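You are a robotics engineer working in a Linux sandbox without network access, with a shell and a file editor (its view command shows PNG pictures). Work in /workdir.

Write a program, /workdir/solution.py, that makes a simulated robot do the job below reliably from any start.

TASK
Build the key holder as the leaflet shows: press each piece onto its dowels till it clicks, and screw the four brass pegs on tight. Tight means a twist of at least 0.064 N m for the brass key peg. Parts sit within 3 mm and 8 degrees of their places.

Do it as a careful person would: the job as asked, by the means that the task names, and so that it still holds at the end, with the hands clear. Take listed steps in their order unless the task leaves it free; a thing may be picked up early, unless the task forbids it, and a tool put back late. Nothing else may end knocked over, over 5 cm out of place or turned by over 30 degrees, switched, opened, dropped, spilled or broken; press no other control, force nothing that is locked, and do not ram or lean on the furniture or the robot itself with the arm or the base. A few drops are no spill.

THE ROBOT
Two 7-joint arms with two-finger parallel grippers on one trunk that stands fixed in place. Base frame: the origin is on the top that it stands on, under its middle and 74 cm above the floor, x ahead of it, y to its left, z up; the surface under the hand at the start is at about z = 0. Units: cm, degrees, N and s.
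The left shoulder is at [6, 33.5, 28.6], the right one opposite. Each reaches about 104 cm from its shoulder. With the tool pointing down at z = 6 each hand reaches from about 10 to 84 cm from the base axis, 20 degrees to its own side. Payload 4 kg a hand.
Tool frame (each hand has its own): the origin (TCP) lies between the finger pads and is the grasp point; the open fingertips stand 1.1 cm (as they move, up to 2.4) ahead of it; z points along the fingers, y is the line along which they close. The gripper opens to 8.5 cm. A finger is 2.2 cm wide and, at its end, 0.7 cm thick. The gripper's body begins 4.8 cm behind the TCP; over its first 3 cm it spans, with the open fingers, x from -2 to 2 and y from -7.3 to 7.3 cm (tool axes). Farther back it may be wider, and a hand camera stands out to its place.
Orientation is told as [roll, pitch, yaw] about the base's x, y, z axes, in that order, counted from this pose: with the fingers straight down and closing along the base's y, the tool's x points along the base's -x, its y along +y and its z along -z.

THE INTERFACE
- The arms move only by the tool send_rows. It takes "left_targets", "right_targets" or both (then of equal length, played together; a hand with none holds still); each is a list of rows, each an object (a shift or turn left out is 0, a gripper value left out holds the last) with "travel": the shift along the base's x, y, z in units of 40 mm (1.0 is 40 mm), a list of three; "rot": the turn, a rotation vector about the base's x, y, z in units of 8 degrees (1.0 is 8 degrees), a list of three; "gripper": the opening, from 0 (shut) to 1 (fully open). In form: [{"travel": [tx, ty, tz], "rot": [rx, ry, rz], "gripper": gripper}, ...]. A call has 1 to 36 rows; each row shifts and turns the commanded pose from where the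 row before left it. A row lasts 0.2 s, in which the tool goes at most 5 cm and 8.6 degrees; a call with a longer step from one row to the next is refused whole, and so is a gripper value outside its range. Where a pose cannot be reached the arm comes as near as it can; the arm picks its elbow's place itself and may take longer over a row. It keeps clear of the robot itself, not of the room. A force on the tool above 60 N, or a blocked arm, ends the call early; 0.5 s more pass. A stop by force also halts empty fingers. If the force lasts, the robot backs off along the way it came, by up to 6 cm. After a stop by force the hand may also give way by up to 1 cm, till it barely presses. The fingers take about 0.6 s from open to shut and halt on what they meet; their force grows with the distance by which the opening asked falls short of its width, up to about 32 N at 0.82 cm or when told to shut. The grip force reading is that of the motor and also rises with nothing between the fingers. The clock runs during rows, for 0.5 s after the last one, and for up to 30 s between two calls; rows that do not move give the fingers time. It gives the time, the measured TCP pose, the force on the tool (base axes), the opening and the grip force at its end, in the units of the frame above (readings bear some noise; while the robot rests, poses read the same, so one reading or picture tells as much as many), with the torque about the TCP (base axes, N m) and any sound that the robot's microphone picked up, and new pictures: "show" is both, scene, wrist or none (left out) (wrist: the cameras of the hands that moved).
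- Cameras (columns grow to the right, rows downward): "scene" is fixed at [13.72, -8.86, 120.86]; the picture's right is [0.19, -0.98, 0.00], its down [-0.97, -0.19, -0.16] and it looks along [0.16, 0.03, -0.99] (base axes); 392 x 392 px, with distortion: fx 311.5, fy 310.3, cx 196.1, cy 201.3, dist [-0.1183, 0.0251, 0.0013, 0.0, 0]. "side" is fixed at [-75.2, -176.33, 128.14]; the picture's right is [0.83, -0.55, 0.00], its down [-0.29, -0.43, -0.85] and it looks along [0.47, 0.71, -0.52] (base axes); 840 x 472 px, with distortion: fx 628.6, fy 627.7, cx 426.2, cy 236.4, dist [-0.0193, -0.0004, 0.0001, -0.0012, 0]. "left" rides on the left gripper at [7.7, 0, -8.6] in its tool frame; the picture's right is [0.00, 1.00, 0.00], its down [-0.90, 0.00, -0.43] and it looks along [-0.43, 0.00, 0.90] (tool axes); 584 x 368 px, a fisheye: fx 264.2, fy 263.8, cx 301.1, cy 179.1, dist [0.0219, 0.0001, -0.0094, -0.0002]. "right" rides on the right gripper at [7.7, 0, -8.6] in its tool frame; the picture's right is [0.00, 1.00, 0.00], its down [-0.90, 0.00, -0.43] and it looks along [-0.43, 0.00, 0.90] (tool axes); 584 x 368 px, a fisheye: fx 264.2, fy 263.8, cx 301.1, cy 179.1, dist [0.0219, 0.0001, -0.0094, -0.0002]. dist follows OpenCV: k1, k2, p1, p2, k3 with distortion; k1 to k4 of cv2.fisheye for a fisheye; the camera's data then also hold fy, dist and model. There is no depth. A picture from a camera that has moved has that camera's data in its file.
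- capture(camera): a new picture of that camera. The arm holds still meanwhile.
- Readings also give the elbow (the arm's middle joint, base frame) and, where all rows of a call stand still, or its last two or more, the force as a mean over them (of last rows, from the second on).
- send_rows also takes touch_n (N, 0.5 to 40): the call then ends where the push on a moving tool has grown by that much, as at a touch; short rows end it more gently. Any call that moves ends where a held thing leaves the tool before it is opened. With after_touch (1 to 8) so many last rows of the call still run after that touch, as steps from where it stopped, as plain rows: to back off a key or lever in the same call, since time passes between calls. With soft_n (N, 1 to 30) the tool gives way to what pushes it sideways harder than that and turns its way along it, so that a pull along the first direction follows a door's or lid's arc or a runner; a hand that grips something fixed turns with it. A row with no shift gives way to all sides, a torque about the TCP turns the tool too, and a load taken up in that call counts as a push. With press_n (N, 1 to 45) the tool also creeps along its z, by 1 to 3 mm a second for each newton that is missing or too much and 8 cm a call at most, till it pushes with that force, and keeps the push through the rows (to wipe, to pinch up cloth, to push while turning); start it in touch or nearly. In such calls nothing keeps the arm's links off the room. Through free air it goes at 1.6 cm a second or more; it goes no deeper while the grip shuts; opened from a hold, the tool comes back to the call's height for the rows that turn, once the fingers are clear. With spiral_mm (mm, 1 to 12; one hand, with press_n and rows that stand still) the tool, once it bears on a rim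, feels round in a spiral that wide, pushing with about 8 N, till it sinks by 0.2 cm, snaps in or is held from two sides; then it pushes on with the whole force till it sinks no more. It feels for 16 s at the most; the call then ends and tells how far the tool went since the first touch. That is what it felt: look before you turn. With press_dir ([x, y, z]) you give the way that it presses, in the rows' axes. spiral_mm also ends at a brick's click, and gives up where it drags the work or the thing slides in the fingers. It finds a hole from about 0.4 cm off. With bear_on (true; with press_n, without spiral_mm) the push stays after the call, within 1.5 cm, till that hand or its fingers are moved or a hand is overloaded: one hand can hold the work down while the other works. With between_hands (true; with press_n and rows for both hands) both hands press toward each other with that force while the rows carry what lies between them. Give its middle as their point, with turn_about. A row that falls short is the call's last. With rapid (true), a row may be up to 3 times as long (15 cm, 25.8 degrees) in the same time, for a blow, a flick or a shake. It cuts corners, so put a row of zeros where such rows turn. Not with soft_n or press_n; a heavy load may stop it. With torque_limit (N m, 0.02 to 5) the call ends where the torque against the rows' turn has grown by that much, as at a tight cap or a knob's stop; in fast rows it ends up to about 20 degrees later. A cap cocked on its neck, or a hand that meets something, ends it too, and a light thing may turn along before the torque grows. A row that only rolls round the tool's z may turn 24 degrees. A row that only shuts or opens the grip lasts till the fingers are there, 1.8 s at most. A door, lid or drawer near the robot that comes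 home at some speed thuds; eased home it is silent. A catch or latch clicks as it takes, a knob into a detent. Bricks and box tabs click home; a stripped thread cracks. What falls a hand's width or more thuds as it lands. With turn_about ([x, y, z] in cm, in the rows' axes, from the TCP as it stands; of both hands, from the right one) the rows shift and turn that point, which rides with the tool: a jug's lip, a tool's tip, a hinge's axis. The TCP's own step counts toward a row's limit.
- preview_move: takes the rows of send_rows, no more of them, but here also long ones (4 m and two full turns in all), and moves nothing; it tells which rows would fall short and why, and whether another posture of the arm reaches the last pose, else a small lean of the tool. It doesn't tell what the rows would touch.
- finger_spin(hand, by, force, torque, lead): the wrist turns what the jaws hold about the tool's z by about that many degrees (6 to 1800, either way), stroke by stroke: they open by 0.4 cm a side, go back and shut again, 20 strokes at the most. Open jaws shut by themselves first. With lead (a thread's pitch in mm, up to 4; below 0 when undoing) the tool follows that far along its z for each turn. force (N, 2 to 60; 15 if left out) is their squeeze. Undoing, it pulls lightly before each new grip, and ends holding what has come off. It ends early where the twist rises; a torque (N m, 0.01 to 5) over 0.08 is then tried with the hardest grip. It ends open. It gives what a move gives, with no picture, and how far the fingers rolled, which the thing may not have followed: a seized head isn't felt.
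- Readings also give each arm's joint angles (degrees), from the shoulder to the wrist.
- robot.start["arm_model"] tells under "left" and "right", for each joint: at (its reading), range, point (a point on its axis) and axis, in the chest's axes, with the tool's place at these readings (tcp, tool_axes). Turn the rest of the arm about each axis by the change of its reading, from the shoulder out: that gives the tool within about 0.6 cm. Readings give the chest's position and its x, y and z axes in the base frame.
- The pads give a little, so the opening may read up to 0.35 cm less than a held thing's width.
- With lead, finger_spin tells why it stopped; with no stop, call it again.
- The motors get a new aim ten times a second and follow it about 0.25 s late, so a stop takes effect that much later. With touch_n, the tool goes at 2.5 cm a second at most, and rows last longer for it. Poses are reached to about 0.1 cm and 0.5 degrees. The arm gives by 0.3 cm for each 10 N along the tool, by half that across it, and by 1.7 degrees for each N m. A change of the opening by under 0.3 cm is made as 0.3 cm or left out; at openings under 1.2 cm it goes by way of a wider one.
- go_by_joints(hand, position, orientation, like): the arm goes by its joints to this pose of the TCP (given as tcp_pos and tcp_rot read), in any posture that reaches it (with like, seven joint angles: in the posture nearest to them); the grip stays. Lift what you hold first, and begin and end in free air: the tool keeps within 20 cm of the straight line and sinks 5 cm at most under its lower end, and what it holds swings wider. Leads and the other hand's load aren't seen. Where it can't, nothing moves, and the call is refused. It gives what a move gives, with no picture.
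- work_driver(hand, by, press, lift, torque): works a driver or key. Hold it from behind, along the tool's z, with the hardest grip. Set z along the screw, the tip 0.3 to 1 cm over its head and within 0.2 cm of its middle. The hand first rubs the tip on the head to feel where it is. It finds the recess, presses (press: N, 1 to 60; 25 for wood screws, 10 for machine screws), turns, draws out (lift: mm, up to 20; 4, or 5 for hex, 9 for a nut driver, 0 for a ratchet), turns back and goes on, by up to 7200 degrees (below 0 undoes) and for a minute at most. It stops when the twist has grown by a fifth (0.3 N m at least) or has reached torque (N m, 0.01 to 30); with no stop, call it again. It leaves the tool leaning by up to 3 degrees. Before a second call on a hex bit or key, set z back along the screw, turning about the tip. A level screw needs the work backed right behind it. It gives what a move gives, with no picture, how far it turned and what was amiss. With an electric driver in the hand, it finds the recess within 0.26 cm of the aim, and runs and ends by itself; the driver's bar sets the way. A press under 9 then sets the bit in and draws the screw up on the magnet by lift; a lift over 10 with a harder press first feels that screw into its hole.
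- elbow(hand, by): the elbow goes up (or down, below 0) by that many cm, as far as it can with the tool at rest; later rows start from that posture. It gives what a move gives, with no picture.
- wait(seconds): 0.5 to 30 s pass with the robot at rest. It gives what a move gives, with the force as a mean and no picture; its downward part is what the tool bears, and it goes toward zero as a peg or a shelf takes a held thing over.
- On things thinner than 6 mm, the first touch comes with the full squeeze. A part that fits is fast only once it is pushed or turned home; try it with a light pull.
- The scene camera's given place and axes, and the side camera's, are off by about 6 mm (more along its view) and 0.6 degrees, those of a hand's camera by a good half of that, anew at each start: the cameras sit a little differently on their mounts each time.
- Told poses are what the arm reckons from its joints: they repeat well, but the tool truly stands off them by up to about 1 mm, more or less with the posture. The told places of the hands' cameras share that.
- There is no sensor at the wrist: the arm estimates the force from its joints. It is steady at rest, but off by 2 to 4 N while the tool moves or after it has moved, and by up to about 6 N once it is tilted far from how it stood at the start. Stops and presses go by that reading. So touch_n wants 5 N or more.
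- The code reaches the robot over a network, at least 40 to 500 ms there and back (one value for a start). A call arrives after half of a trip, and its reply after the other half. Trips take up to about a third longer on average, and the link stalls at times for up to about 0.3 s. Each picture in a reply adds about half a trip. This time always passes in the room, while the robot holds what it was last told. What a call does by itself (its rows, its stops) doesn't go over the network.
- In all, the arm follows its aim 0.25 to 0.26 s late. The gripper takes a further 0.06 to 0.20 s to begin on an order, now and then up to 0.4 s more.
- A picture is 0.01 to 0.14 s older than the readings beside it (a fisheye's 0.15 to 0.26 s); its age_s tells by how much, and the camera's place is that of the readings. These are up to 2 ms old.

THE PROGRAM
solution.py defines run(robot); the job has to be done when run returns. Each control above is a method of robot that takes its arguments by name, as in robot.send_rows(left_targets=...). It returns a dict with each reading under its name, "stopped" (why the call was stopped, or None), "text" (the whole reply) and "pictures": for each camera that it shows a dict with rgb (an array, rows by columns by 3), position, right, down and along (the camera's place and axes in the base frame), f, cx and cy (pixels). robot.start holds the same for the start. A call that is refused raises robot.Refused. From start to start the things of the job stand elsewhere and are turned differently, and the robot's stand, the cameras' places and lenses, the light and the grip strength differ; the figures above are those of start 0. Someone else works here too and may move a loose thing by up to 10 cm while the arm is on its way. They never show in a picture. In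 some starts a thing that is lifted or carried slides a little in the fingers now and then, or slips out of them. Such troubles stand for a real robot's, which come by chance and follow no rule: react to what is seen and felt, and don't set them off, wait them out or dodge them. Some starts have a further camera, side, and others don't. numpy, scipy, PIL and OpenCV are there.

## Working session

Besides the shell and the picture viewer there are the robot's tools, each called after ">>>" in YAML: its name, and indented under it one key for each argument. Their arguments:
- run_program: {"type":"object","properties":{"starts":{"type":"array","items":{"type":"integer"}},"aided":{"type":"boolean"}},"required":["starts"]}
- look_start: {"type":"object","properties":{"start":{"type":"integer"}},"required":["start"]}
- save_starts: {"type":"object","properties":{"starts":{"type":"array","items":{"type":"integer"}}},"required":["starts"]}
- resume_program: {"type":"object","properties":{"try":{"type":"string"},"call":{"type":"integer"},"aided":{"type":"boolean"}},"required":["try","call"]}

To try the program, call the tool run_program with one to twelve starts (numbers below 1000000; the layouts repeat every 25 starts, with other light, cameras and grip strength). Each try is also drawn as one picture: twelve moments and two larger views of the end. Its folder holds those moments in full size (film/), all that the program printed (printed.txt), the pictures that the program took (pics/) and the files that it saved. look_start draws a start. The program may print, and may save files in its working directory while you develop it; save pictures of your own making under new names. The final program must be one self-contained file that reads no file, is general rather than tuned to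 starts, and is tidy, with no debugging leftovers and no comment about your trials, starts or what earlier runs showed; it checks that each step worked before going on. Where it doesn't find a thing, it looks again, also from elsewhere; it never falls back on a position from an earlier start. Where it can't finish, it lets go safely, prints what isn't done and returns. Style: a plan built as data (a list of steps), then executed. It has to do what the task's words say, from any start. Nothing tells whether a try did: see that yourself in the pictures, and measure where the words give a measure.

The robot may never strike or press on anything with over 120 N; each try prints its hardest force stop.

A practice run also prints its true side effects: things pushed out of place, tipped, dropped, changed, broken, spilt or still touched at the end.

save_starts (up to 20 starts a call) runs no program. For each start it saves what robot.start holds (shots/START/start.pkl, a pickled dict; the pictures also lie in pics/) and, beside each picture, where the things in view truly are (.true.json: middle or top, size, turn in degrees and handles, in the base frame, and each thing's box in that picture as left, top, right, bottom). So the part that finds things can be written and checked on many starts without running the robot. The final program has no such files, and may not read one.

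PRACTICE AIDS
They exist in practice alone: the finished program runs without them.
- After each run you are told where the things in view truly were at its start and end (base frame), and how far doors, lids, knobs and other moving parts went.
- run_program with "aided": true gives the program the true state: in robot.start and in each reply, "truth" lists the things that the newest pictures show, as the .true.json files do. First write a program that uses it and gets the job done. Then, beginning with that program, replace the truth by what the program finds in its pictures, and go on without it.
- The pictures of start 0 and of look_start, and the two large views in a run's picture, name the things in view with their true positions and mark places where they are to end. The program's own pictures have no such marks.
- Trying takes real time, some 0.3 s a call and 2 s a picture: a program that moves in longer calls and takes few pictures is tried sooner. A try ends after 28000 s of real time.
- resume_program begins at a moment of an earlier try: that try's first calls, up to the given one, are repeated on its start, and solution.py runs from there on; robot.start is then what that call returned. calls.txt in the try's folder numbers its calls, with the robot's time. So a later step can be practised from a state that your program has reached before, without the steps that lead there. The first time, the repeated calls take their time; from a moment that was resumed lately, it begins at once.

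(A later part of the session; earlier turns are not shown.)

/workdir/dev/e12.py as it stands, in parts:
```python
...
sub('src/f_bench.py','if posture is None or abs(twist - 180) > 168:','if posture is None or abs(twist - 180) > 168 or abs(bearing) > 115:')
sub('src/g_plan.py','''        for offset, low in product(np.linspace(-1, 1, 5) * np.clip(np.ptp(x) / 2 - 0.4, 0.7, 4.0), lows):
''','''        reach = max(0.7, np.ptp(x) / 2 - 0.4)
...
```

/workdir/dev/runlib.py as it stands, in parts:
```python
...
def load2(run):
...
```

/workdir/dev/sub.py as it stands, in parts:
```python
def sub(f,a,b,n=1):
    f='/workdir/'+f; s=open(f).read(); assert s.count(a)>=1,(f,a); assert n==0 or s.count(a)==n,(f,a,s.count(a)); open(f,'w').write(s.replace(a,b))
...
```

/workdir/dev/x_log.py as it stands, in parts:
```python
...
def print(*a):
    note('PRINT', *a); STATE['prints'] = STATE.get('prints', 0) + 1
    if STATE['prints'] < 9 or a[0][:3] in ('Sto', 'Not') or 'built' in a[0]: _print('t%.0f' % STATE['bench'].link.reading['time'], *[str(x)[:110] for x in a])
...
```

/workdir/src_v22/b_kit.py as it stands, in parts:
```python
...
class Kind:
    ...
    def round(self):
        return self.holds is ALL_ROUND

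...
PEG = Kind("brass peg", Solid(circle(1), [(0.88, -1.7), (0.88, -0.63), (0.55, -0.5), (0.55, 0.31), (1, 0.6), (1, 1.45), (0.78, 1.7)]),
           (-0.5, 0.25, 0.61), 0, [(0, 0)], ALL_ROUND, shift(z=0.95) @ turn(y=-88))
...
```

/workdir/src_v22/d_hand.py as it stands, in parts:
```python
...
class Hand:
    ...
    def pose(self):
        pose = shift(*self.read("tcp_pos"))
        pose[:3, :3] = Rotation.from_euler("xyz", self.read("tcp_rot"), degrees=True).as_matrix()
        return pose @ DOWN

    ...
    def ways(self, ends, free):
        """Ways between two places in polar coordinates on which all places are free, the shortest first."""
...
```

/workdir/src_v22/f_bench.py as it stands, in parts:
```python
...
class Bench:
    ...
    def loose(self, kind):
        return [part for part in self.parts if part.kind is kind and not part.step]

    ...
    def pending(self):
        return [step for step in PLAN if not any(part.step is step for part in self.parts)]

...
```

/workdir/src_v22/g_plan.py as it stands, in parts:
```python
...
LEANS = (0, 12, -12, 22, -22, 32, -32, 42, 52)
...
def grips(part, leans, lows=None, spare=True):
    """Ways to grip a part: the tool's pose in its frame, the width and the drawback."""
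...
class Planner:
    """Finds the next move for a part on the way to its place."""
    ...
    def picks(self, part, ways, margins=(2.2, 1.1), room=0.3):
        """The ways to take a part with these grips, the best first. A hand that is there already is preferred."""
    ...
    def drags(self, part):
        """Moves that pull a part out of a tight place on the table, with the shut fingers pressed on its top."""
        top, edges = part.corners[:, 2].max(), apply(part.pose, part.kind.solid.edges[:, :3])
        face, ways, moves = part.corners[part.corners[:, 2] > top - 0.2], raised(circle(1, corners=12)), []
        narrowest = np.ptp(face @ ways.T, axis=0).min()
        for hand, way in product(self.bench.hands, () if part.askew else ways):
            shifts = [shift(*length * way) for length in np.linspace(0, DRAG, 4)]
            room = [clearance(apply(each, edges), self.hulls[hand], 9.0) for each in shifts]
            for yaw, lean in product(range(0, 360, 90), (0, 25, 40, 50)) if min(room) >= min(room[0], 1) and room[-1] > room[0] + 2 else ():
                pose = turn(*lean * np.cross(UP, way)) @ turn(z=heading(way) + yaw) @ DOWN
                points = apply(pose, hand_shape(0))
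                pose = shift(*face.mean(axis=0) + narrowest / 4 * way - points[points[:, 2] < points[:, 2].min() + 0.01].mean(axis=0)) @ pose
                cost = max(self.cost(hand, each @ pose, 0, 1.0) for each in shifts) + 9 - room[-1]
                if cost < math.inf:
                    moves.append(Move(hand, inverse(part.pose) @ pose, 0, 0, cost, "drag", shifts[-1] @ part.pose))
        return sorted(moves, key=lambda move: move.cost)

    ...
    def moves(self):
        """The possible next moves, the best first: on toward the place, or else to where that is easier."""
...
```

```bash
cd /workdir; cat src/d_hand.py src/f_bench.py
```

```text
# ---------------------------------------------------------------------------------------------
# The arms
# ---------------------------------------------------------------------------------------------

CRUISE = 6.3                        # a height that clears the parts and the finished board


class Setback(Exception):
    """Something did not go as meant; the step can be tried anew."""


class Impasse(Exception):
    """The job cannot be finished."""


class NoWay(Setback):
    """There is no free way to a pose; the hand has not moved."""


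def line(start, goal, step=3.0, swing=8.0):
    """The poses on the straight way from start to goal."""
    change = difference(goal, start)
    count = max(1, math.ceil(np.linalg.norm(change[:3]) / step), math.ceil(np.linalg.norm(change[3:]) / swing))
    return [nudged(start, change * (k + 1) / count) for k in range(count)]


def rows_through(start, poses):
    steps = [difference(pose, before) for before, pose in zip([start, *poses], poses)]
    return [{"travel": (step[:3] / 4).tolist(), "rot": (step[3:] / 8).tolist()} for step in steps]


class Link:
    """The robot and its latest readings."""

    def __init__(self, robot):
        self.robot = robot
        self.reading = robot.start
        self.clicks = 0             # the clicks heard, less the pops of pieces that came loose again
        self.popped = False

    def call(self, control, **arguments):
        try:
            reply = getattr(self.robot, control)(**arguments)
        except self.robot.Refused as refusal:
            raise Setback(f"{control} was refused: {refusal}") from refusal
        if "left_tcp_pos" in reply:
            self.reading = reply
        heard = str(reply.get("heard"))
        self.clicks += ("snap" in heard or "click" in heard) - ("pop" in heard)
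        self.popped |= "pop" in heard
        return reply


class Hand:
    """One arm. It moves in polar coordinates round its shoulder, in which no joint winds up."""
    UPPER_ARM, FOREARM, WRIST = 42.1, 31.4, 31.0
    SWIVELS = circle(1, corners=72)[:37]
    OPEN = 8.5

    def __init__(self, link, name):
        self.link, self.name = link, name
        self.side = 1 if name == "left" else -1
        x, y, _ = link.reading["arm_model"][name]["point"][0]
        self.shoulder = np.array(link.reading["chest position"]) + (x, y, 0)
        self.mount = np.eye(4)      # the correction of the camera's told pose
        self.board = None           # the board's pose as this arm reckons it
        self.holding = None
        self.held = None            # the held part's pose in the tool frame

    def read(self, what):
        return self.link.reading[f"{self.name}_{what}"]

    @property
    def pose(self):
        pose = shift(*self.read("tcp_pos"))
        pose[:3, :3] = Rotation.from_euler("xyz", self.read("tcp_rot"), degrees=True).as_matrix()
        return pose @ DOWN

    @property
    def width(self):
        return self.read("width")

    def polar(self, pose):
        """Bearing, radius, height, the tool's twist from the bearing, and its lean."""
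        offset = pose[:3, 3] - self.shoulder
        bearing = heading(offset)
        local = turn(z=-bearing) @ pose
        lean = unit(np.array([local[1, 2], -local[0, 2], 0])) * angle_between(-UP, local[:3, 2])
        twist = self.side * heading(-(turn(*-lean) @ local)[:3, 0]) % 360
        return np.array([bearing, math.hypot(*offset[:2]), pose[2, 3], twist, lean[0], lean[1]])

    def from_polar(self, bearing, radius, z, twist, lean_x=0.0, lean_y=0.0):
        return (shift(*self.shoulder[:2], z) @ turn(z=bearing) @ shift(radius)
                @ turn(lean_x, lean_y) @ turn(z=self.side * twist) @ DOWN)

    def present_polar(self):
        place = self.polar(self.pose)
        expected = 180 - self.read("joint angles")[6]
        place[3] = expected + wrap(place[3] - expected)
        return place

    def arc(self, start, goal):
        """The places on the way between two places in polar coordinates."""
        probes = [self.from_polar(*place) for place in np.linspace(start, goal, 7)]
        steps = np.array([difference(b, a) for a, b in zip(probes, probes[1:])])
        longest = max(np.linalg.norm(steps[:, :3], axis=1).max() / 4.0, np.linalg.norm(steps[:, 3:], axis=1).max() / 8.0)
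        return np.linspace(start, goal, math.ceil(6 * longest) + 1)

    def ways(self, ends, free):
        """Ways between two places in polar coordinates on which all places are free, the shortest first."""
        stops = np.r_[ends, ends + (0, 0, 8, 0, 0, 0),
                      grid(self.side * np.arange(-80, 81, 20), (33, 45, 57), (9, 21), np.unique([*ends[:, 3], 180]), [0], [0])]
        bearing, radius, z, twist, *lean = np.moveaxis(stops[:, None] - stops, 2, 0)
        travel = np.linalg.norm([np.radians(bearing) * (stops[:, None, 1] + stops[:, 1]) / 2, radius, z], axis=0)
        lengths = 12 + travel + np.linalg.norm([bearing + self.side * twist, *lean], axis=0) / 3

        @lru_cache(maxsize=None)
        def passable(a, b):
            return all(map(free, self.arc(stops[a], stops[b])[::-1 if b == 1 else 1]))

        for _ in range(300):
            onward, legs = dijkstra(lengths.T, indices=1, return_predecessors=True)[1], []
            if onward[0] < 0:
                return
            while not legs or legs[-1][1] != 1:
                last = legs[-1][1] if legs else 0
                legs.append((last, onward[last]))
            blocked = next((leg for leg in legs if not passable(*leg)), None)
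            if blocked is None:
                yield np.concatenate([self.arc(stops[a], stops[b]) for a, b in legs])
            lengths[blocked or legs[-1]] = math.inf
            if blocked and not free(stops[blocked[1]]):
                lengths[:, blocked[1]] = math.inf

    def posture(self, pose, leeway=0):
        """About where the elbow will be and how far the arm will be rolled, or None if the pose is out of reach.

        The arm is taken to keep its joints' angles small. Poses at which the shoulder or the wrist
        would come near to flipping count as out of reach; leeway lets them come nearer.
        """
        reach = apply(pose, (0, 0, -self.WRIST)) - self.shoulder
        span = np.linalg.norm(reach)
        if not 25.3 < span < 72.4:
            return None
        ahead = (span ** 2 + self.UPPER_ARM ** 2 - self.FOREARM ** 2) / (2 * span)
        rise = 90 - angle_between(reach, UP)
        elbows = apply(turn(z=heading(reach)) @ turn(y=-rise), np.c_[np.full(len(self.SWIVELS), ahead),
                                                                    math.sqrt(self.UPPER_ARM ** 2 - ahead ** 2) * self.SWIVELS])
        limbs = unit(np.array(np.broadcast_arrays(UP, elbows, reach - elbows, pose[:3, 2])))
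        hinges = np.array(np.broadcast_arrays((0, 1, 0), *unit(np.cross(limbs[:-1], limbs[1:])), -pose[:3, 1]))
        bends, rolls = (np.degrees(np.arccos(np.clip((axes[:-1] * axes[1:]).sum(axis=2), -1, 1))) for axes in (limbs, hinges))
        best = ((bends ** 2).sum(axis=0) + (rolls ** 2).sum(axis=0)).argmin()
        if bends[0].min() < 10 - leeway / 2 or (rolls[1:, best] > (100 + leeway, 100 + leeway, 168 + leeway / 2)).any():
            return None
        if not min(22, 5 + angle_between(pose[:3, 2], -UP)) - leeway / 2 < bends[2, best] < 110:
            return None
        return self.shoulder + elbows[best], rolls[1:, best]

    def spine(self, pose):
        """Points along the arm when the tool is in this pose."""
        wrist, posture = apply(pose, (0, 0, -self.WRIST)), self.posture(pose, 10)
        joints = [self.shoulder, posture[0] if posture else wrist, wrist, pose[:3, 3]]
        return np.concatenate([np.linspace(a, b, 5)[1:] for a, b in zip(joints, joints[1:])])

    def can_follow(self, poses):
        poses = poses[(len(poses) - 1) % 3::3][:36]
        reply = self.link.call("preview_move", **{f"{self.name}_targets": rows_through(self.pose, poses)})
        return "every row is in reach" in reply["text"]

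    def play(self, rows, **options):
        """Plays rows until they end or are stopped, and gives the last reply."""
        for first in range(0, len(rows), 36):
            reply = self.link.call("send_rows", **{f"{self.name}_targets": rows[first:first + 36]}, **options)
            if self.holding:
                self.holding.pose = self.pose @ self.held
                if self.width < 0.5 or "left the tool" in (reply["stopped"] or ""):
                    self.link.call("wait", seconds=1.5)
                    raise Setback(f"the {self.holding.kind.name} slipped out of the fingers")
            if reply["stopped"]:
                break
        return reply

    def follow(self, poses, opening=None, rest=0, **options):
        rows = rows_through(self.pose, poses) + [{}] * rest
        if opening is not None:
            rows[0] = {**rows[0], "gripper": min(1.0, opening / self.OPEN)}
        return self.play(rows, **options)

    def move(self, goal, step=3.0, swing=8.0, **options):
        return self.follow(line(self.pose, goal, step, swing), **options)

    def settle(self, goal, gap=0.04, angle=0.25):
        """Goes to a pose close by and takes out what the joints' friction leaves."""
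        for _ in range(4):
            miss = difference(goal, self.pose)
            if np.linalg.norm(miss[:3]) < gap and np.linalg.norm(miss[3:]) < angle:
                break
            self.move(goal, 1.0, 4.0, rest=1)

    def grip(self, opening):
        self.play([{"gripper": min(1.0, opening / self.OPEN)}, {}])

    def release(self, margin):
        self.holding = None
        self.grip(self.width + margin)

    def shape(self, width):
        """Points on the hand and on what it holds, in the tool frame."""
        load = [apply(self.held, self.holding.kind.solid.edges[:, :3])] if self.holding else []
        return np.concatenate([hand_shape(width), *load])

    def over(self, pose):
        """The pose straight above this one in which the hand and its load are at cruising height, at any opening.

        A load that is held far from its middle sags.
        """
        sag = 0.04 * max(0, self.held[0, 3] ** 2 - 20) if self.holding else 0
        return shift(z=max(0, CRUISE + sag - apply(pose, self.shape(1))[:, 2].min())) @ pose

    def unfold(self):
        """Swings the shoulder or the wrist over if it is turned round and bent backward; the tool ends where it is."""
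        angles = np.array(self.read("joint angles"))
        for bend in (1, 5):
            if angles[bend] < 0 and abs(angles[bend - 1]) > 90:
                angles[bend - 1:bend + 2] = wrap(angles[bend - 1:bend + 2] * (1, -1, 1) + (180, 0, 180))
                self.link.call("go_by_joints", hand=self.name, position=self.read("tcp_pos"), orientation=self.read("tcp_rot"),
                               like=angles.tolist())

    def rise(self):
        goal = self.over(self.pose)
        if goal[2, 3] > self.pose[2, 3] + 0.3:
            self.move(goal, 2.0, rest=1)

    def body(self):
        """The corners of the arm's foot, upper arm and forearm, and of the pieces of its wrist and gripper."""
        pose, elbow = self.pose, np.array(self.read("elbow"))
        return [drum(4.9, 0, self.shoulder[2], *self.shoulder[:2]), limb(6.5, self.shoulder, elbow),
                limb(6.0, elbow, apply(pose, (0, 0, -self.WRIST))),
                *(apply(pose, piece) for piece in WRIST_PIECES + gripper_pieces(self.width))]


# ---------------------------------------------------------------------------------------------
# The bench: what stands on it, and the ways of the hands between these things
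# ---------------------------------------------------------------------------------------------

MAST = [drum(4.9, 0, 7), box((-8.5, 6.8), (-2.6, 2.6), (7, 11.5)), drum(2.6, 7, 45, -2)]


class Bench:
    def __init__(self, robot):
        self.link = Link(robot)
        self.hands = [Hand(self.link, "left"), Hand(self.link, "right")]
        self.casts = {}             # each camera's colour cast
        self.board = None
        self.table = None           # its lower and upper corner in the board's frame
        self.furniture = {("mast", index): Hull(corners) for index, corners in enumerate(MAST)}
        self.walls = []
        self.parts = []
        self.lost = {}              # for each kind, the part that went missing last
        self.doubted = []           # sightings that a closer look did not bear out
        self.shunned = []           # the hands and poses of moves that went wrong

    def other(self, hand):
        return self.hands[hand is self.hands[0]]

    def look(self, hand=None):
        """A new picture of this hand's camera, or of the scene, without what the robot hides in it."""
        camera = hand.name if hand else "scene"
        view = View(self.link.call("capture", camera=camera)["pictures"][camera], hand.mount if hand else np.eye(4))
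        for each in self.hands:
            for corners in each.body()[:2 if each is hand else None]:
                view.free &= ~view.hidden_by(corners, 0.3 if hand else 1.5)
        for corners in gripper_pieces(hand.width) if hand else ():
            view.free &= ~view.hidden_by(apply(hand.pose, corners), 0.07)
        if camera not in self.casts:
            self.casts[camera] = view.colour_cast()
        view.cast = self.casts[camera]
        return view

    def bare_top(self, view, reach=52):
        """The mask of the table top within reach of the camera, without the furniture and the fitted parts."""
        points = view.on_level(view.pixels, 0)
        flat = apply(inverse(self.board), points)[..., :2]
        within = ((flat > self.table[0] + 1) & (flat < self.table[1] - 1)).all(axis=2)
        mask = view.free & within & (np.linalg.norm(points - view.eye, axis=2) < reach)
        for body in [*self.furniture.values(), *(part for part in self.parts if part.step)]:
            mask &= ~view.hidden_by(body.corners, 0.2)
        return mask

    def lose(self, part):
        self.parts.remove(part)
        self.lost[part.kind] = part

    def blank(self, view, kind):
        """Takes the known things that could pass for a part of this kind out of the picture."""
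        bodies = [part.corners for part in self.parts
                  if math.dist(part.kind.tint[1:], kind.tint[1:]) < 0.15 or kind in FAINT or not (part.step or kind in LONG)]
        bodies += [hull.corners for (name, _), hull in self.furniture.items() if name in ("mast", "leaflet")]
        for corners in bodies + [apply(self.board, corners) for corners in BATTENS if kind in FAINT]:
            view.free &= ~view.hidden_by(corners, 0.25 * (kind in FAINT))

    def loose(self, kind):
        return [part for part in self.parts if part.kind is kind and not part.step]

    def mishaps(self, hand, pose, since=0):
        return sum(other is hand and alike(pose, shunned) for other, shunned in self.shunned[since:])

    def pending(self):
        return [step for step in PLAN if not any(part.step is step for part in self.parts)]

    def landmarks(self):
        """The board, the fitted parts and the bare pins, in the board's frame."""
        pins = [pin for step in self.pending() for pin in step.pins]
        return [(BOARD, np.eye(4)), *pins, *((part.kind.solid, part.step.seat) for part in self.parts if part.step)]

    @cached_property
    def pins(self):
        return [Hull(apply(self.board @ pose, pin.corners)) for step in PLAN for pin, pose in step.pins]

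    def ground(self):
        """What a fallen part may lie on."""
        return [*self.furniture.values(), *self.pins, *(Hull(part.corners) for part in self.parts)]

    def obstacles(self, hand, but=None, parked=False):
        """What this hand has to keep clear of; parked takes the other arm as out of the way."""
        other = self.other(hand)
        arm = other.body()
        bodies = [hand.body()[0], *([arm[0], limb(8.5, other.shoulder, other.shoulder + 15 * UP)] if parked else arm)]
        bodies += [part.corners for part in self.parts if part not in (but, hand.holding)]
        return [*self.furniture.values(), *self.walls, *map(Hull, bodies)]

    def strain(self, hand, pose):
        """How awkward a pose is for the arm, or infinite if it is out of reach."""
        posture = hand.posture(pose)
        bearing, _, _, twist, *lean = hand.polar(pose)
        if posture is None or abs(twist - 180) > 168 or abs(bearing) > 115:
            return math.inf
        elbow, rolls = posture
        wrist = apply(pose, (0, 0, -hand.WRIST))
        span = math.dist(wrist, hand.shoulder)
        strain = ((rolls / (65, 80, 105)) ** 4).sum() + ((twist - 180) / 125) ** 4
        strain += np.linalg.norm(lean) / 15 + max(0, 28 - span, 1.5 * (span - 68))
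        strain += max(0, -hand.side * bearing - 60) / 8 + max(0, 32 - math.dist(wrist, self.other(hand).shoulder)) / 3
        if self.table is not None:
            places = apply(inverse(self.board), [elbow, wrist, *apply(pose, [(6, 0, -10), (0, 0, -6)])])[:, :2]
            beyond = np.maximum(self.table[0] - places, places - self.table[1]).max(axis=1)
            strain += max(0, (beyond + (9, 5, 4, 6)).max()) / 2
        return strain

    def route(self, hand, goal, width):
        """A free way to the goal: up, round the shoulder by way of as few stops as need be, and down."""
        points, hulls = hand.shape(width), self.obstacles(hand)
        at_start, at_goal = (gaps(apply(pose, points), hulls) for pose in (hand.pose, goal))
        needed = np.minimum(1.0, np.minimum(at_start, np.maximum(at_goal, 0.2)) - 0.1)
        awkward = hand.posture(hand.pose, 10) is None

        def free(place):
            pose = hand.over(hand.from_polar(*place))
            in_reach = hand.posture(pose, 10) is not None or awkward and distance(pose, hand.pose) < 12
            return in_reach and (gaps(apply(pose, points), hulls) >= needed).all()

        ends = np.array([hand.present_polar(), hand.polar(goal)])
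        if (at_goal >= needed).all():
            for places in islice(hand.ways(ends, free), 3):
                poses = [hand.pose, *(hand.over(hand.from_polar(*place)) for place in places), goal]
                way = [pose for a, b in zip(poses, poses[1:]) for pose in line(a, b, 4.5, 8.4)]
                if hand.can_follow(way):
                    return way
        return None

    def make_way(self, hand, points):
        """Takes an arm away from these points, if it is near them."""
        def nearness(pose):
            return (np.maximum(0, 30 - cdist(hand.spine(pose), points).min(axis=1)) ** 2).mean()

        now = nearness(hand.pose)
        if now > 5:
            poses = [hand.from_polar(hand.side * bearing, radius, 15, twist)
                     for bearing, radius, twist in grid(range(-45, 76, 15), (30, 45, 60), (180, 260))]
            poses = [pose for pose in self.easiest(hand, poses) if nearness(pose) < now - 4]
            for pose in sorted(poses, key=lambda pose: nearness(pose) + 2 * self.strain(hand, pose) + distance(pose, hand.pose) / 15)[:4]:
                with suppress(NoWay):
                    return self.travel(hand, pose)

    def go(self, hand, goal, opening=None):
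        """Takes a hand to the goal, after the other one has made way."""
        if not self.other(hand).holding:
            places = np.linspace(hand.present_polar(), hand.polar(goal), 8)
            self.make_way(self.other(hand), np.concatenate([hand.spine(hand.from_polar(*place)) for place in places]))
        self.travel(hand, goal, opening)

    def travel(self, hand, goal, opening=None):
        way = self.route(hand, goal, hand.width if opening is None else opening)
        if way is None:
            raise NoWay(f"the {hand.name} hand finds no free way")
        stopped = hand.follow(way, opening, rest=2)["stopped"]
        if stopped or np.linalg.norm(difference(goal, hand.pose)[:3]) > 1:
            raise Setback(f"the {hand.name} hand did not get there: {stopped or 'it fell short'}")

    def easiest(self, hand, poses, room=1.5):
        """Those of the poses that the open hand can take, the easiest first."""
        hulls, points = self.obstacles(hand, parked=True), hand_shape(hand.OPEN)
        rated = sorted((self.strain(hand, pose), index) for index, pose in enumerate(poses))
        return (poses[index] for strain, index in rated
                if strain < math.inf and clearance(apply(poses[index], points), hulls) >= room)

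    def look_from(self, hand, poses):
        """A picture from the easiest of these poses that the hand can get to."""
        for pose in islice(self.easiest(hand, poses), 4):
            try:
                self.go(hand, pose, hand.OPEN)
                return self.look(hand)
            except Setback as setback:
                print(f"Looking from elsewhere: {setback}.")
        return None

    def above(self, hand, point, z, twists):
        bearing, radius = hand.polar(shift(*point) @ DOWN)[:2]
        return [hand.from_polar(bearing, np.clip(radius, 17 + 0.85 * z, 62), z, twist) for twist in twists]


def get_bearings(bench):
    """Finds the board, the table and the leaflet, and corrects the places of the hands' cameras."""
    views = []
    for hand in bench.hands:
        with suppress(Setback):
            hand.unfold()
    for bearing in (None, 0, 25):
        for hand in bench.hands if bearing is not None else ():
            start = hand.present_polar()
            near = (start[0], 35, 19, start[3], 0, 0)
            places = np.r_[hand.arc(start, near), hand.arc(near, (hand.side * bearing, *near[1:]))]
            hand.follow([hand.from_polar(*place) for place in places], hand.OPEN, rest=2)
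        views += [bench.look(), *map(bench.look, bench.hands)]
        bench.board, clarity = find_board(views)
        if clarity > 0.6:
            break
    if clarity < 0.3:
        raise Impasse("the board is not to be seen")
    note_surroundings(bench, views)
    for hand in bench.hands:
        views += calibrate(bench, hand)
    bench.board = nudged(bench.board, difference(bench.hands[0].board, bench.board) / 2)
    note_surroundings(bench, views)
    bench.furniture.update({("board", index): Hull(apply(bench.board, corners)) for index, corners in enumerate([BOARD.corners, *BATTENS])})


def note_surroundings(bench, views):
    """Takes note of the table top and the leaflet. There may be walls beside and behind the table."""
    (left, front), (right, back) = bench.table = find_table(views, bench.board)
    depth = (front - 80, back + 40)
    sides = [((left - 40, left - 4), depth), ((right + 4, right + 40), depth), ((left, right), (back + 4, back + 40))]
    bench.walls = [Hull(apply(bench.board, box(xs, ys, (0, 100)))) for xs, ys in sides]
    pose, clarity = find_leaflet(views, bench.board)
    if clarity > 0.25:
        width, length = LEAFLET_SIZE
        top = apply(turn(x=LEAFLET_LEAN), (0, length + 1, 0))
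        section = [(-1, 0), (top[1] - 1, top[2]), (top[1] + 1, top[2]), (LEAFLET_DEPTH, 0)]
        bench.furniture["leaflet", 0] = Hull(apply(pose, [(x, y, z) for x in (-width / 2 - 1, width / 2 + 1) for y, z in section]))


def fit_board(bench, view, z):
    """The board's pose in a picture whose camera may be off by this height."""
    rough = find_board([view], shift(z=z) @ bench.board)[0]
    outline = refine(view, [(BOARD, np.eye(4))], rough, (0.5, 0.5, 0.3, 0.3, 0.3, 1), windows=(5, 4, 3, 2, 1.5))
    return refine(view, bench.landmarks(), outline.pose, (0.3, 0.3, 0.3, 1, 1, 1))


def calibrate(bench, hand):
    """Finds how the hand's camera truly sits, and the board's exact pose, from three sides."""
    sights = []
    for twists, z in (((90, 70, 110), 15), ((180, 160, 200), 15), ((270, 290, 250), 15), ((135, 120), 20), ((225, 240), 20)):
        view = bench.look_from(hand, bench.above(hand, apply(bench.board, (0, 6, 0)), z, twists))
        if view:
            fit = max((fit_board(bench, view, z) for z in np.linspace(-1.8, 1.8, 5)), key=lambda fit: fit.support)
            if fit.support > 0.6:
                sights.append((view, fit))
        if len(sights) == 3:
            break
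    else:
        raise Impasse(f"the {hand.name} camera does not make out the board")

    def unpack(values):
        return nudged(np.eye(4), values[:6]), nudged(bench.board, np.r_[values[6:8], 0, 0, 0, values[8]])

    def misses(values):
        mount, board = unpack(values)
        return np.concatenate([values[:6] / 0.5, *(
            np.linalg.solve(np.linalg.cholesky(fit.spread + 0.03 ** 2 * np.eye(6)),
                            difference(view.told @ mount @ inverse(view.pose) @ fit.pose, board)) for view, fit in sights)])

    hand.mount, hand.board = unpack(least_squares(misses, np.zeros(9)).x)
    bench.board = hand.board
    for view, _ in sights:
        view.pose = view.told @ hand.mount
    return [view for view, _ in sights]


def sweep(bench, around=None):
    """Pictures of the table top, one after the other, till all of it has been seen."""
    cells = apply(bench.board, raised(grid(*(np.arange(low + 4, high - 3, 4.0) for low, high in zip(*bench.table))), 1.0))
    hulls = [*bench.furniture.values(), *(Hull(hand.body()[0]) for hand in bench.hands)]
    cells = cells[[clearance(cell[None], hulls) > 0.5 for cell in cells]]
    worth = np.ones(len(cells)) if around is None else 1 / (0.05 + (np.linalg.norm(cells - around, axis=1) / 25) ** 2)
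    stations = []
    for hand in bench.hands:
        poses = [hand.from_polar(hand.side * bearing, radius, min(24, radius - 14), twist)
                 for bearing, radius, twist in grid(range(-90, 91, 15), (30, 38, 48, 58), (90, 180, 270))]
        for pose in bench.easiest(hand, poses, 2.0):
            x, y, z = (apply(inverse(pose), cells) - CAMERA).T
            if bench.strain(hand, pose) < 2:
                stations.append((hand, pose, (x > -0.55 * z) & (x < 0.17 * z) & (np.abs(y) < 0.85 * z)))
    last = None
    while stations:
        gains = [worth[shown].sum() * (1.5 if hand is last else 1) for hand, _, shown in stations]
        last, pose, shown = stations.pop(int(np.argmax(gains)))
        if np.count_nonzero(worth[shown]) < 4:
            return
        view = bench.look_from(last, [pose])
        if view:
            worth[view.shows(view.project(cells), bench.bare_top(view, 47))] = 0
            yield view


def survey(bench):
    """Finds the parts, and takes note of whatever else stands on the table."""
    views = [(view, bench.bare_top(view)) for view in sweep(bench)]
    kinds = list(dict.fromkeys(step.kind for step in PLAN if step.kind not in FAINT))
    bench.parts = choose([part for view, mask in views for kind in kinds for part in detect(view, kind, mask)])
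    for view, _ in views:
        bench.blank(view, MORTAR)
    bench.parts = choose([part for view, mask in views for kind in FAINT for part in detect(view, kind, mask)], bench.parts)
    for view, mask in views:
        for part in bench.parts:
            mask &= ~view.hidden_by(part.corners, 0.7)
        for patch in patches(mask & (np.linalg.norm(view.tints[..., 1:], axis=2) > 0.5)):
            (x, y), sides, _ = cv2.minAreaRect(view.on_level(patch, 4)[:, :2].astype(np.float32))
            if min(sides) > 4.5:
                bench.furniture["clutter", (round(x / 8), round(y / 8))] = Hull(drum(5.5, 0, 10, x, y))


def finds(bench, kind):
    """Lists of what may be a missing part: first where it was lost, then all over the table, at last any way up."""
    lost, views = bench.lost.get(kind), []
    point = lost.pose[:3, 3] * (1, 1, 0) if lost else None
    hands = sorted(bench.hands, key=lambda hand: distance(hand.pose, lost.pose)) if lost else ()
    close = (bench.look_from(hand, bench.above(hand, point, 16, range(60, 301, 30))) for hand in hands)
    for view in filter(None, chain(close, sweep(bench, point))):
        bench.blank(view, kind)
        mask = bench.bare_top(view)
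        views.append((view, mask))
        found = detect(view, kind, mask)
        if lost and lost.fallen and len(views) < 5 and view.shows(view.project(point)):
            found.append(fit_fallen(view, kind, lost.pose, 9, mask, bench.ground()))
        yield found
    cells = apply(bench.board, raised(grid(*(np.arange(low + 8, high, 15.0) for low, high in zip(*bench.table))), 1.5))
    for cell in sorted(cells, key=lambda cell: math.dist(cell, bench.board[:3, 3] if point is None else point)):
        view, mask = min(views, key=lambda entry: math.dist(entry[0].eye, cell) + 100 * (not entry[0].shows(entry[0].project(cell))))
        if math.dist(view.eye, cell) < 50:
            yield [fit_fallen(view, kind, shift(*cell) @ turn(z=heading(lost.pose[:3, 0]) if lost else 0), 9, mask, bench.ground())]


def search(bench, kind):
    """Looks for a missing part till one is found."""
    known = len(bench.parts)
    for _ in range(2):
        for found in finds(bench, kind):
            for part in found:
                part.score *= 0.8 ** sum(kind is other.kind and distance(part.pose, other.pose) < 2 for other in bench.doubted)
                part.fallen |= kind in bench.lost and bench.lost[kind].fallen
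            bench.parts = choose([part for part in found if part.score > SURE], bench.parts)
            if len(bench.parts) > known:
                return
        bench.doubted.clear()
    raise Impasse(f"the {kind.name} is not to be seen")
```

```bash
cd /workdir/dev; cat > t105.py <<'EOF'
from runlib import *
run=sys.argv[1]; i=int(sys.argv[2])
b,L,view=load2(run); v=view(i)
step=b.pending()[0]; print(step.kind.name, [(p.kind.name,p.pose[:3,3]) for p in b.loose(step.kind)])
for part in b.loose(step.kind):
    if math.dist(part.pose[:2,3],(float(sys.argv[3]),float(sys.argv[4])))<2:
        pl=Planner(b,part,step)
        print('picks',[(m.hand.name,round(m.cost,1)) for m in pl.picks(part,grips(part,LEANS))[:5]])
        print('drags',[(m.hand.name,round(m.cost,1)) for m in pl.drags(part)[:5]])
        print('moves',[(m.aim,m.hand.name,round(m.cost,1)) for m in islice(pl.moves(),12)])
EOF
export OMP_NUM_THREADS=1 OPENBLAS_NUM_THREADS=1; python t105.py 043_start2081 24 14.75 -25.95;  python t105.py 043_start2081 28 15.9 -25.2
```

```text
brass peg [('brass peg', array([ 46.803, -28.104,   0.95 ])), ('brass peg', array([ 14.851, -25.958,   0.95 ])), ('brass peg', array([ 58.586, -30.874,   0.95 ])), ('brass peg', array([ 45.405, -38.555,   0.95 ]))]
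picks [('right', np.float64(9.0)), ('left', np.float64(13.7)), ('right', np.float64(15.2))]
drags [('right', np.float64(3.7)), ('right', np.float64(3.9)), ('right', np.float64(4.2)), ('right', np.float64(4.3)), ('right', np.float64(4.4))]
moves [('drag', 'right', np.float64(3.7)), ('drag', 'right', np.float64(3.9)), ('drag', 'right', np.float64(4.2)), ('drag', 'right', np.float64(4.3)), ('drag', 'right', np.float64(4.4)), ('drag', 'right', np.float64(4.6)), ('drag', 'right', np.float64(4.9)), ('drag', 'right', np.float64(4.9)), ('set down', 'right', np.float64(14.4)), ('set down', 'right', np.float64(14.6)), ('set down', 'right', np.float64(15.1)), ('set down', 'right', np.float64(16.0))]
brass peg [('brass peg', array([ 46.803, -28.104,   0.95 ])), ('brass peg', array([ 58.586, -30.874,   0.95 ])), ('brass peg', array([ 45.405, -38.555,   0.95 ])), ('brass peg', array([ 15.993, -25.197,   0.95 ]))]
picks [('left', np.float64(6.7)), ('left', np.float64(7.6)), ('right', np.float64(7.8)), ('left', np.float64(13.0)), ('left', np.float64(14.4))]
drags [('right', np.float64(4.0)), ('right', np.float64(4.2)), ('right', np.float64(4.7)), ('right', np.float64(4.9)), ('right', np.float64(5.2))]
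moves [('set down', 'left', np.float64(9.3)), ('set down', 'left', np.float64(9.4)), ('set down', 'left', np.float64(9.4)), ('set down', 'left', np.float64(9.6)), ('set down', 'left', np.float64(9.6)), ('set down', 'left', np.float64(9.6)), ('set down', 'left', np.float64(9.8)), ('set down', 'left', np.float64(10.1)), ('set down', 'left', np.float64(10.4)), ('set down', 'left', np.float64(10.8)), ('set down', 'left', np.float64(10.8)), ('set down', 'right', np.float64(13.3))]
```

```bash
cd /workdir; ls -d runs/*start6 runs/*start31 runs/*start56; for r in runs/*start6; do echo $r; grep -h "take brass" $r/notes.txt | sed 's/array(//g; s/  */ /g' | cut -c1-170 | head -4; grep PRINT $r/notes.txt | head; done
```

```text
runs/014_start6
runs/018_start6
runs/019_start6
runs/032_start31
runs/037_start56
runs/014_start6
 293 c169 p39 PRINT The mortar is not where it was.
 385 c227 p50 PRINT no hand can get at the water jar
 385 c227 p50 PRINT no hand can get at the cheese
runs/018_start6
 261 c134 p29 take brass peg set down right at [ 14.82 -25.98 0.95] r11 t281 l42 w2.00 -> [ 56.44 -44.1 0.95] t260 c12.4
 290 c150 p30 take brass peg set down right at [ 47.91 -49.99 0.95] r46 t246 l0 w2.00 -> [ 47.43 -50.09 0.95] t186 c-1.8
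 316 c163 p31 take brass peg set down right at [ 47.55 -50.08 0.95] r46 t185 l20 w2.00 -> [ 38.43 -50.07 1.7 ] t243 c6.8
 345 c177 p32 take brass peg fit right at [ 38.38 -50.01 1.7 ] r37 t181 l0 w2.00 -> [21.34 14.96 2.9 ] t117 c2.0
 103 c63 p19 PRINT Looking from elsewhere: the left hand finds no free way.
 270 c140 p29 PRINT Trying again, as the right hand finds no free way.
1490 c670 p80 PRINT Trying again, as the shelf does not sit in the fingers as it was taken.
1546 c701 p83 PRINT The shelf is not where it was.
1606 c724 p88 PRINT The shelf is not where it was.
1627 c732 p90 PRINT The shelf is not where it was.
1704 c770 p94 PRINT Trying again, as the fingers met something by the shelf.
1712 c774 p95 PRINT The shelf is not where it was.
1825 c820 p107 PRINT The shelf is not where it was.
1841 c826 p109 PRINT The shelf is not where it was.
runs/019_start6
 248 c141 p29 take brass peg set down right at [ 14.82 -25.96 0.95] r11 t280 l42 w2.00 -> [ 56.5 -41.08 0.95] t263 c12.4
 276 c155 p30 take brass peg set down right at [ 56.2 -40.9 0.95] r51 t261 l20 w2.00 -> [ 53.49 -50.08 1.7 ] t254 c6.6
 304 c169 p31 take brass peg fit right at [ 53.45 -50.12 1.7 ] r50 t176 l0 w2.00 -> [21.33 14.94 2.9 ] t117 c2.0
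 458 c212 p34 take brass peg set down right at [ 46.86 -27.98 0.95] r41 t220 l0 w2.00 -> [ 47.51 -23.07 0.95] t196 c-1.5
 149 c73 p21 PRINT The window is not where it was.
1588 c745 p83 PRINT The key holder is built.
```

```bash
cd /workdir; cat > /tmp/p.py <<'EOF'
import sys; sys.path.insert(0,'dev')
from sub import sub
sub('src/g_plan.py','''        """Moves that pull a part out of a tight place on the table, with the shut fingers pressed on its top."""
''','''        """Moves that pull a part out of a tight place, with the shut fingers pressed on its top; a lying peg rolls for that."""
''')
sub('src/g_plan.py','''        narrowest = np.ptp(face @ ways.T, axis=0).min()
''','''        narrowest, rolls = np.ptp(face @ ways.T, axis=0).min(), part.kind is PEG and not part.upright
''')
sub('src/g_plan.py','''for each in shifts) + 9 - room[-1]
''','''for each in shifts) + 9 - room[-1] + 8 * rolls
''')
EOF
python /tmp/p.py; dev/build.sh src/[a-y]*.py; cd dev; export OMP_NUM_THREADS=1 OPENBLAS_NUM_THREADS=1; head -20 lib.py; python t105.py 043_start2081 24 14.75 -25.95
```

```text
2344 /workdir/solution.py
import glob,pickle,json,time,sys,os
for _f in sorted(glob.glob('/workdir/src/[a-y]*.py')):
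    exec(compile(open(_f).read(),_f,'exec'))
from mont import mont
np.set_printoptions(precision=3,suppress=True,linewidth=170)
def toolpose(r,h):
    T=np.eye(4); T[:3,:3]=Rotation.from_euler('xyz',r[h+'_tcp_rot'],degrees=True).as_matrix(); T=T@DOWN; T[:3,3]=r[h+'_tcp_pos']; return T
def oldview(l,mount=np.eye(4)):
    d,r=l[1],l[2]
    h=min(('left','right'),key=lambda h:np.linalg.norm(np.array(r[h+'_tcp_pos'])-d['position']))
    v=View(d,mount); v.hand=h; v.rgb=d['rgb']; v.tool=toolpose(r,h); v.width=r[h+'_width']
    for c in gripper_pieces(v.width): v.cover(apply(v.tool,c),2)
    return v
def overlay(v,bodies,sc=3,crop=None,blockers=(),col=(0,255,0),im=None,showmask=False):
    base=np.clip(v.image,0,255).astype(np.uint8) if im is None else None
    if im is None:
        if showmask:
            base=base.copy(); e=cv2.morphologyEx(v.free,cv2.MORPH_GRADIENT,np.ones((2,2)))>0; base[e]=(255,0,255)
        im=cv2.resize(base,None,fx=sc,fy=sc,interpolation=cv2.INTER_CUBIC)
    if bodies:
brass peg [('brass peg', array([ 46.803, -28.104,   0.95 ])), ('brass peg', array([ 14.851, -25.958,   0.95 ])), ('brass peg', array([ 58.586, -30.874,   0.95 ])), ('brass peg', array([ 45.405, -38.555,   0.95 ]))]
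picks [('right', np.float64(9.0)), ('left', np.float64(13.7)), ('right', np.float64(15.2))]
drags [('right', np.float64(11.7)), ('right', np.float64(11.9)), ('right', np.float64(12.2)), ('right', np.float64(12.3)), ('right', np.float64(12.4))]
moves [('set down', 'right', np.float64(14.4)), ('set down', 'right', np.float64(14.6)), ('set down', 'right', np.float64(15.1)), ('set down', 'right', np.float64(16.0)), ('set down', 'right', np.float64(16.5)), ('set down', 'left', np.float64(18.6)), ('set down', 'left', np.float64(18.7)), ('set down', 'left', np.float64(18.9)), ('set down', 'right', np.float64(21.6)), ('set down', 'right', np.float64(21.8)), ('set down', 'right', np.float64(22.1)), ('set down', 'right', np.float64(22.1))]
```

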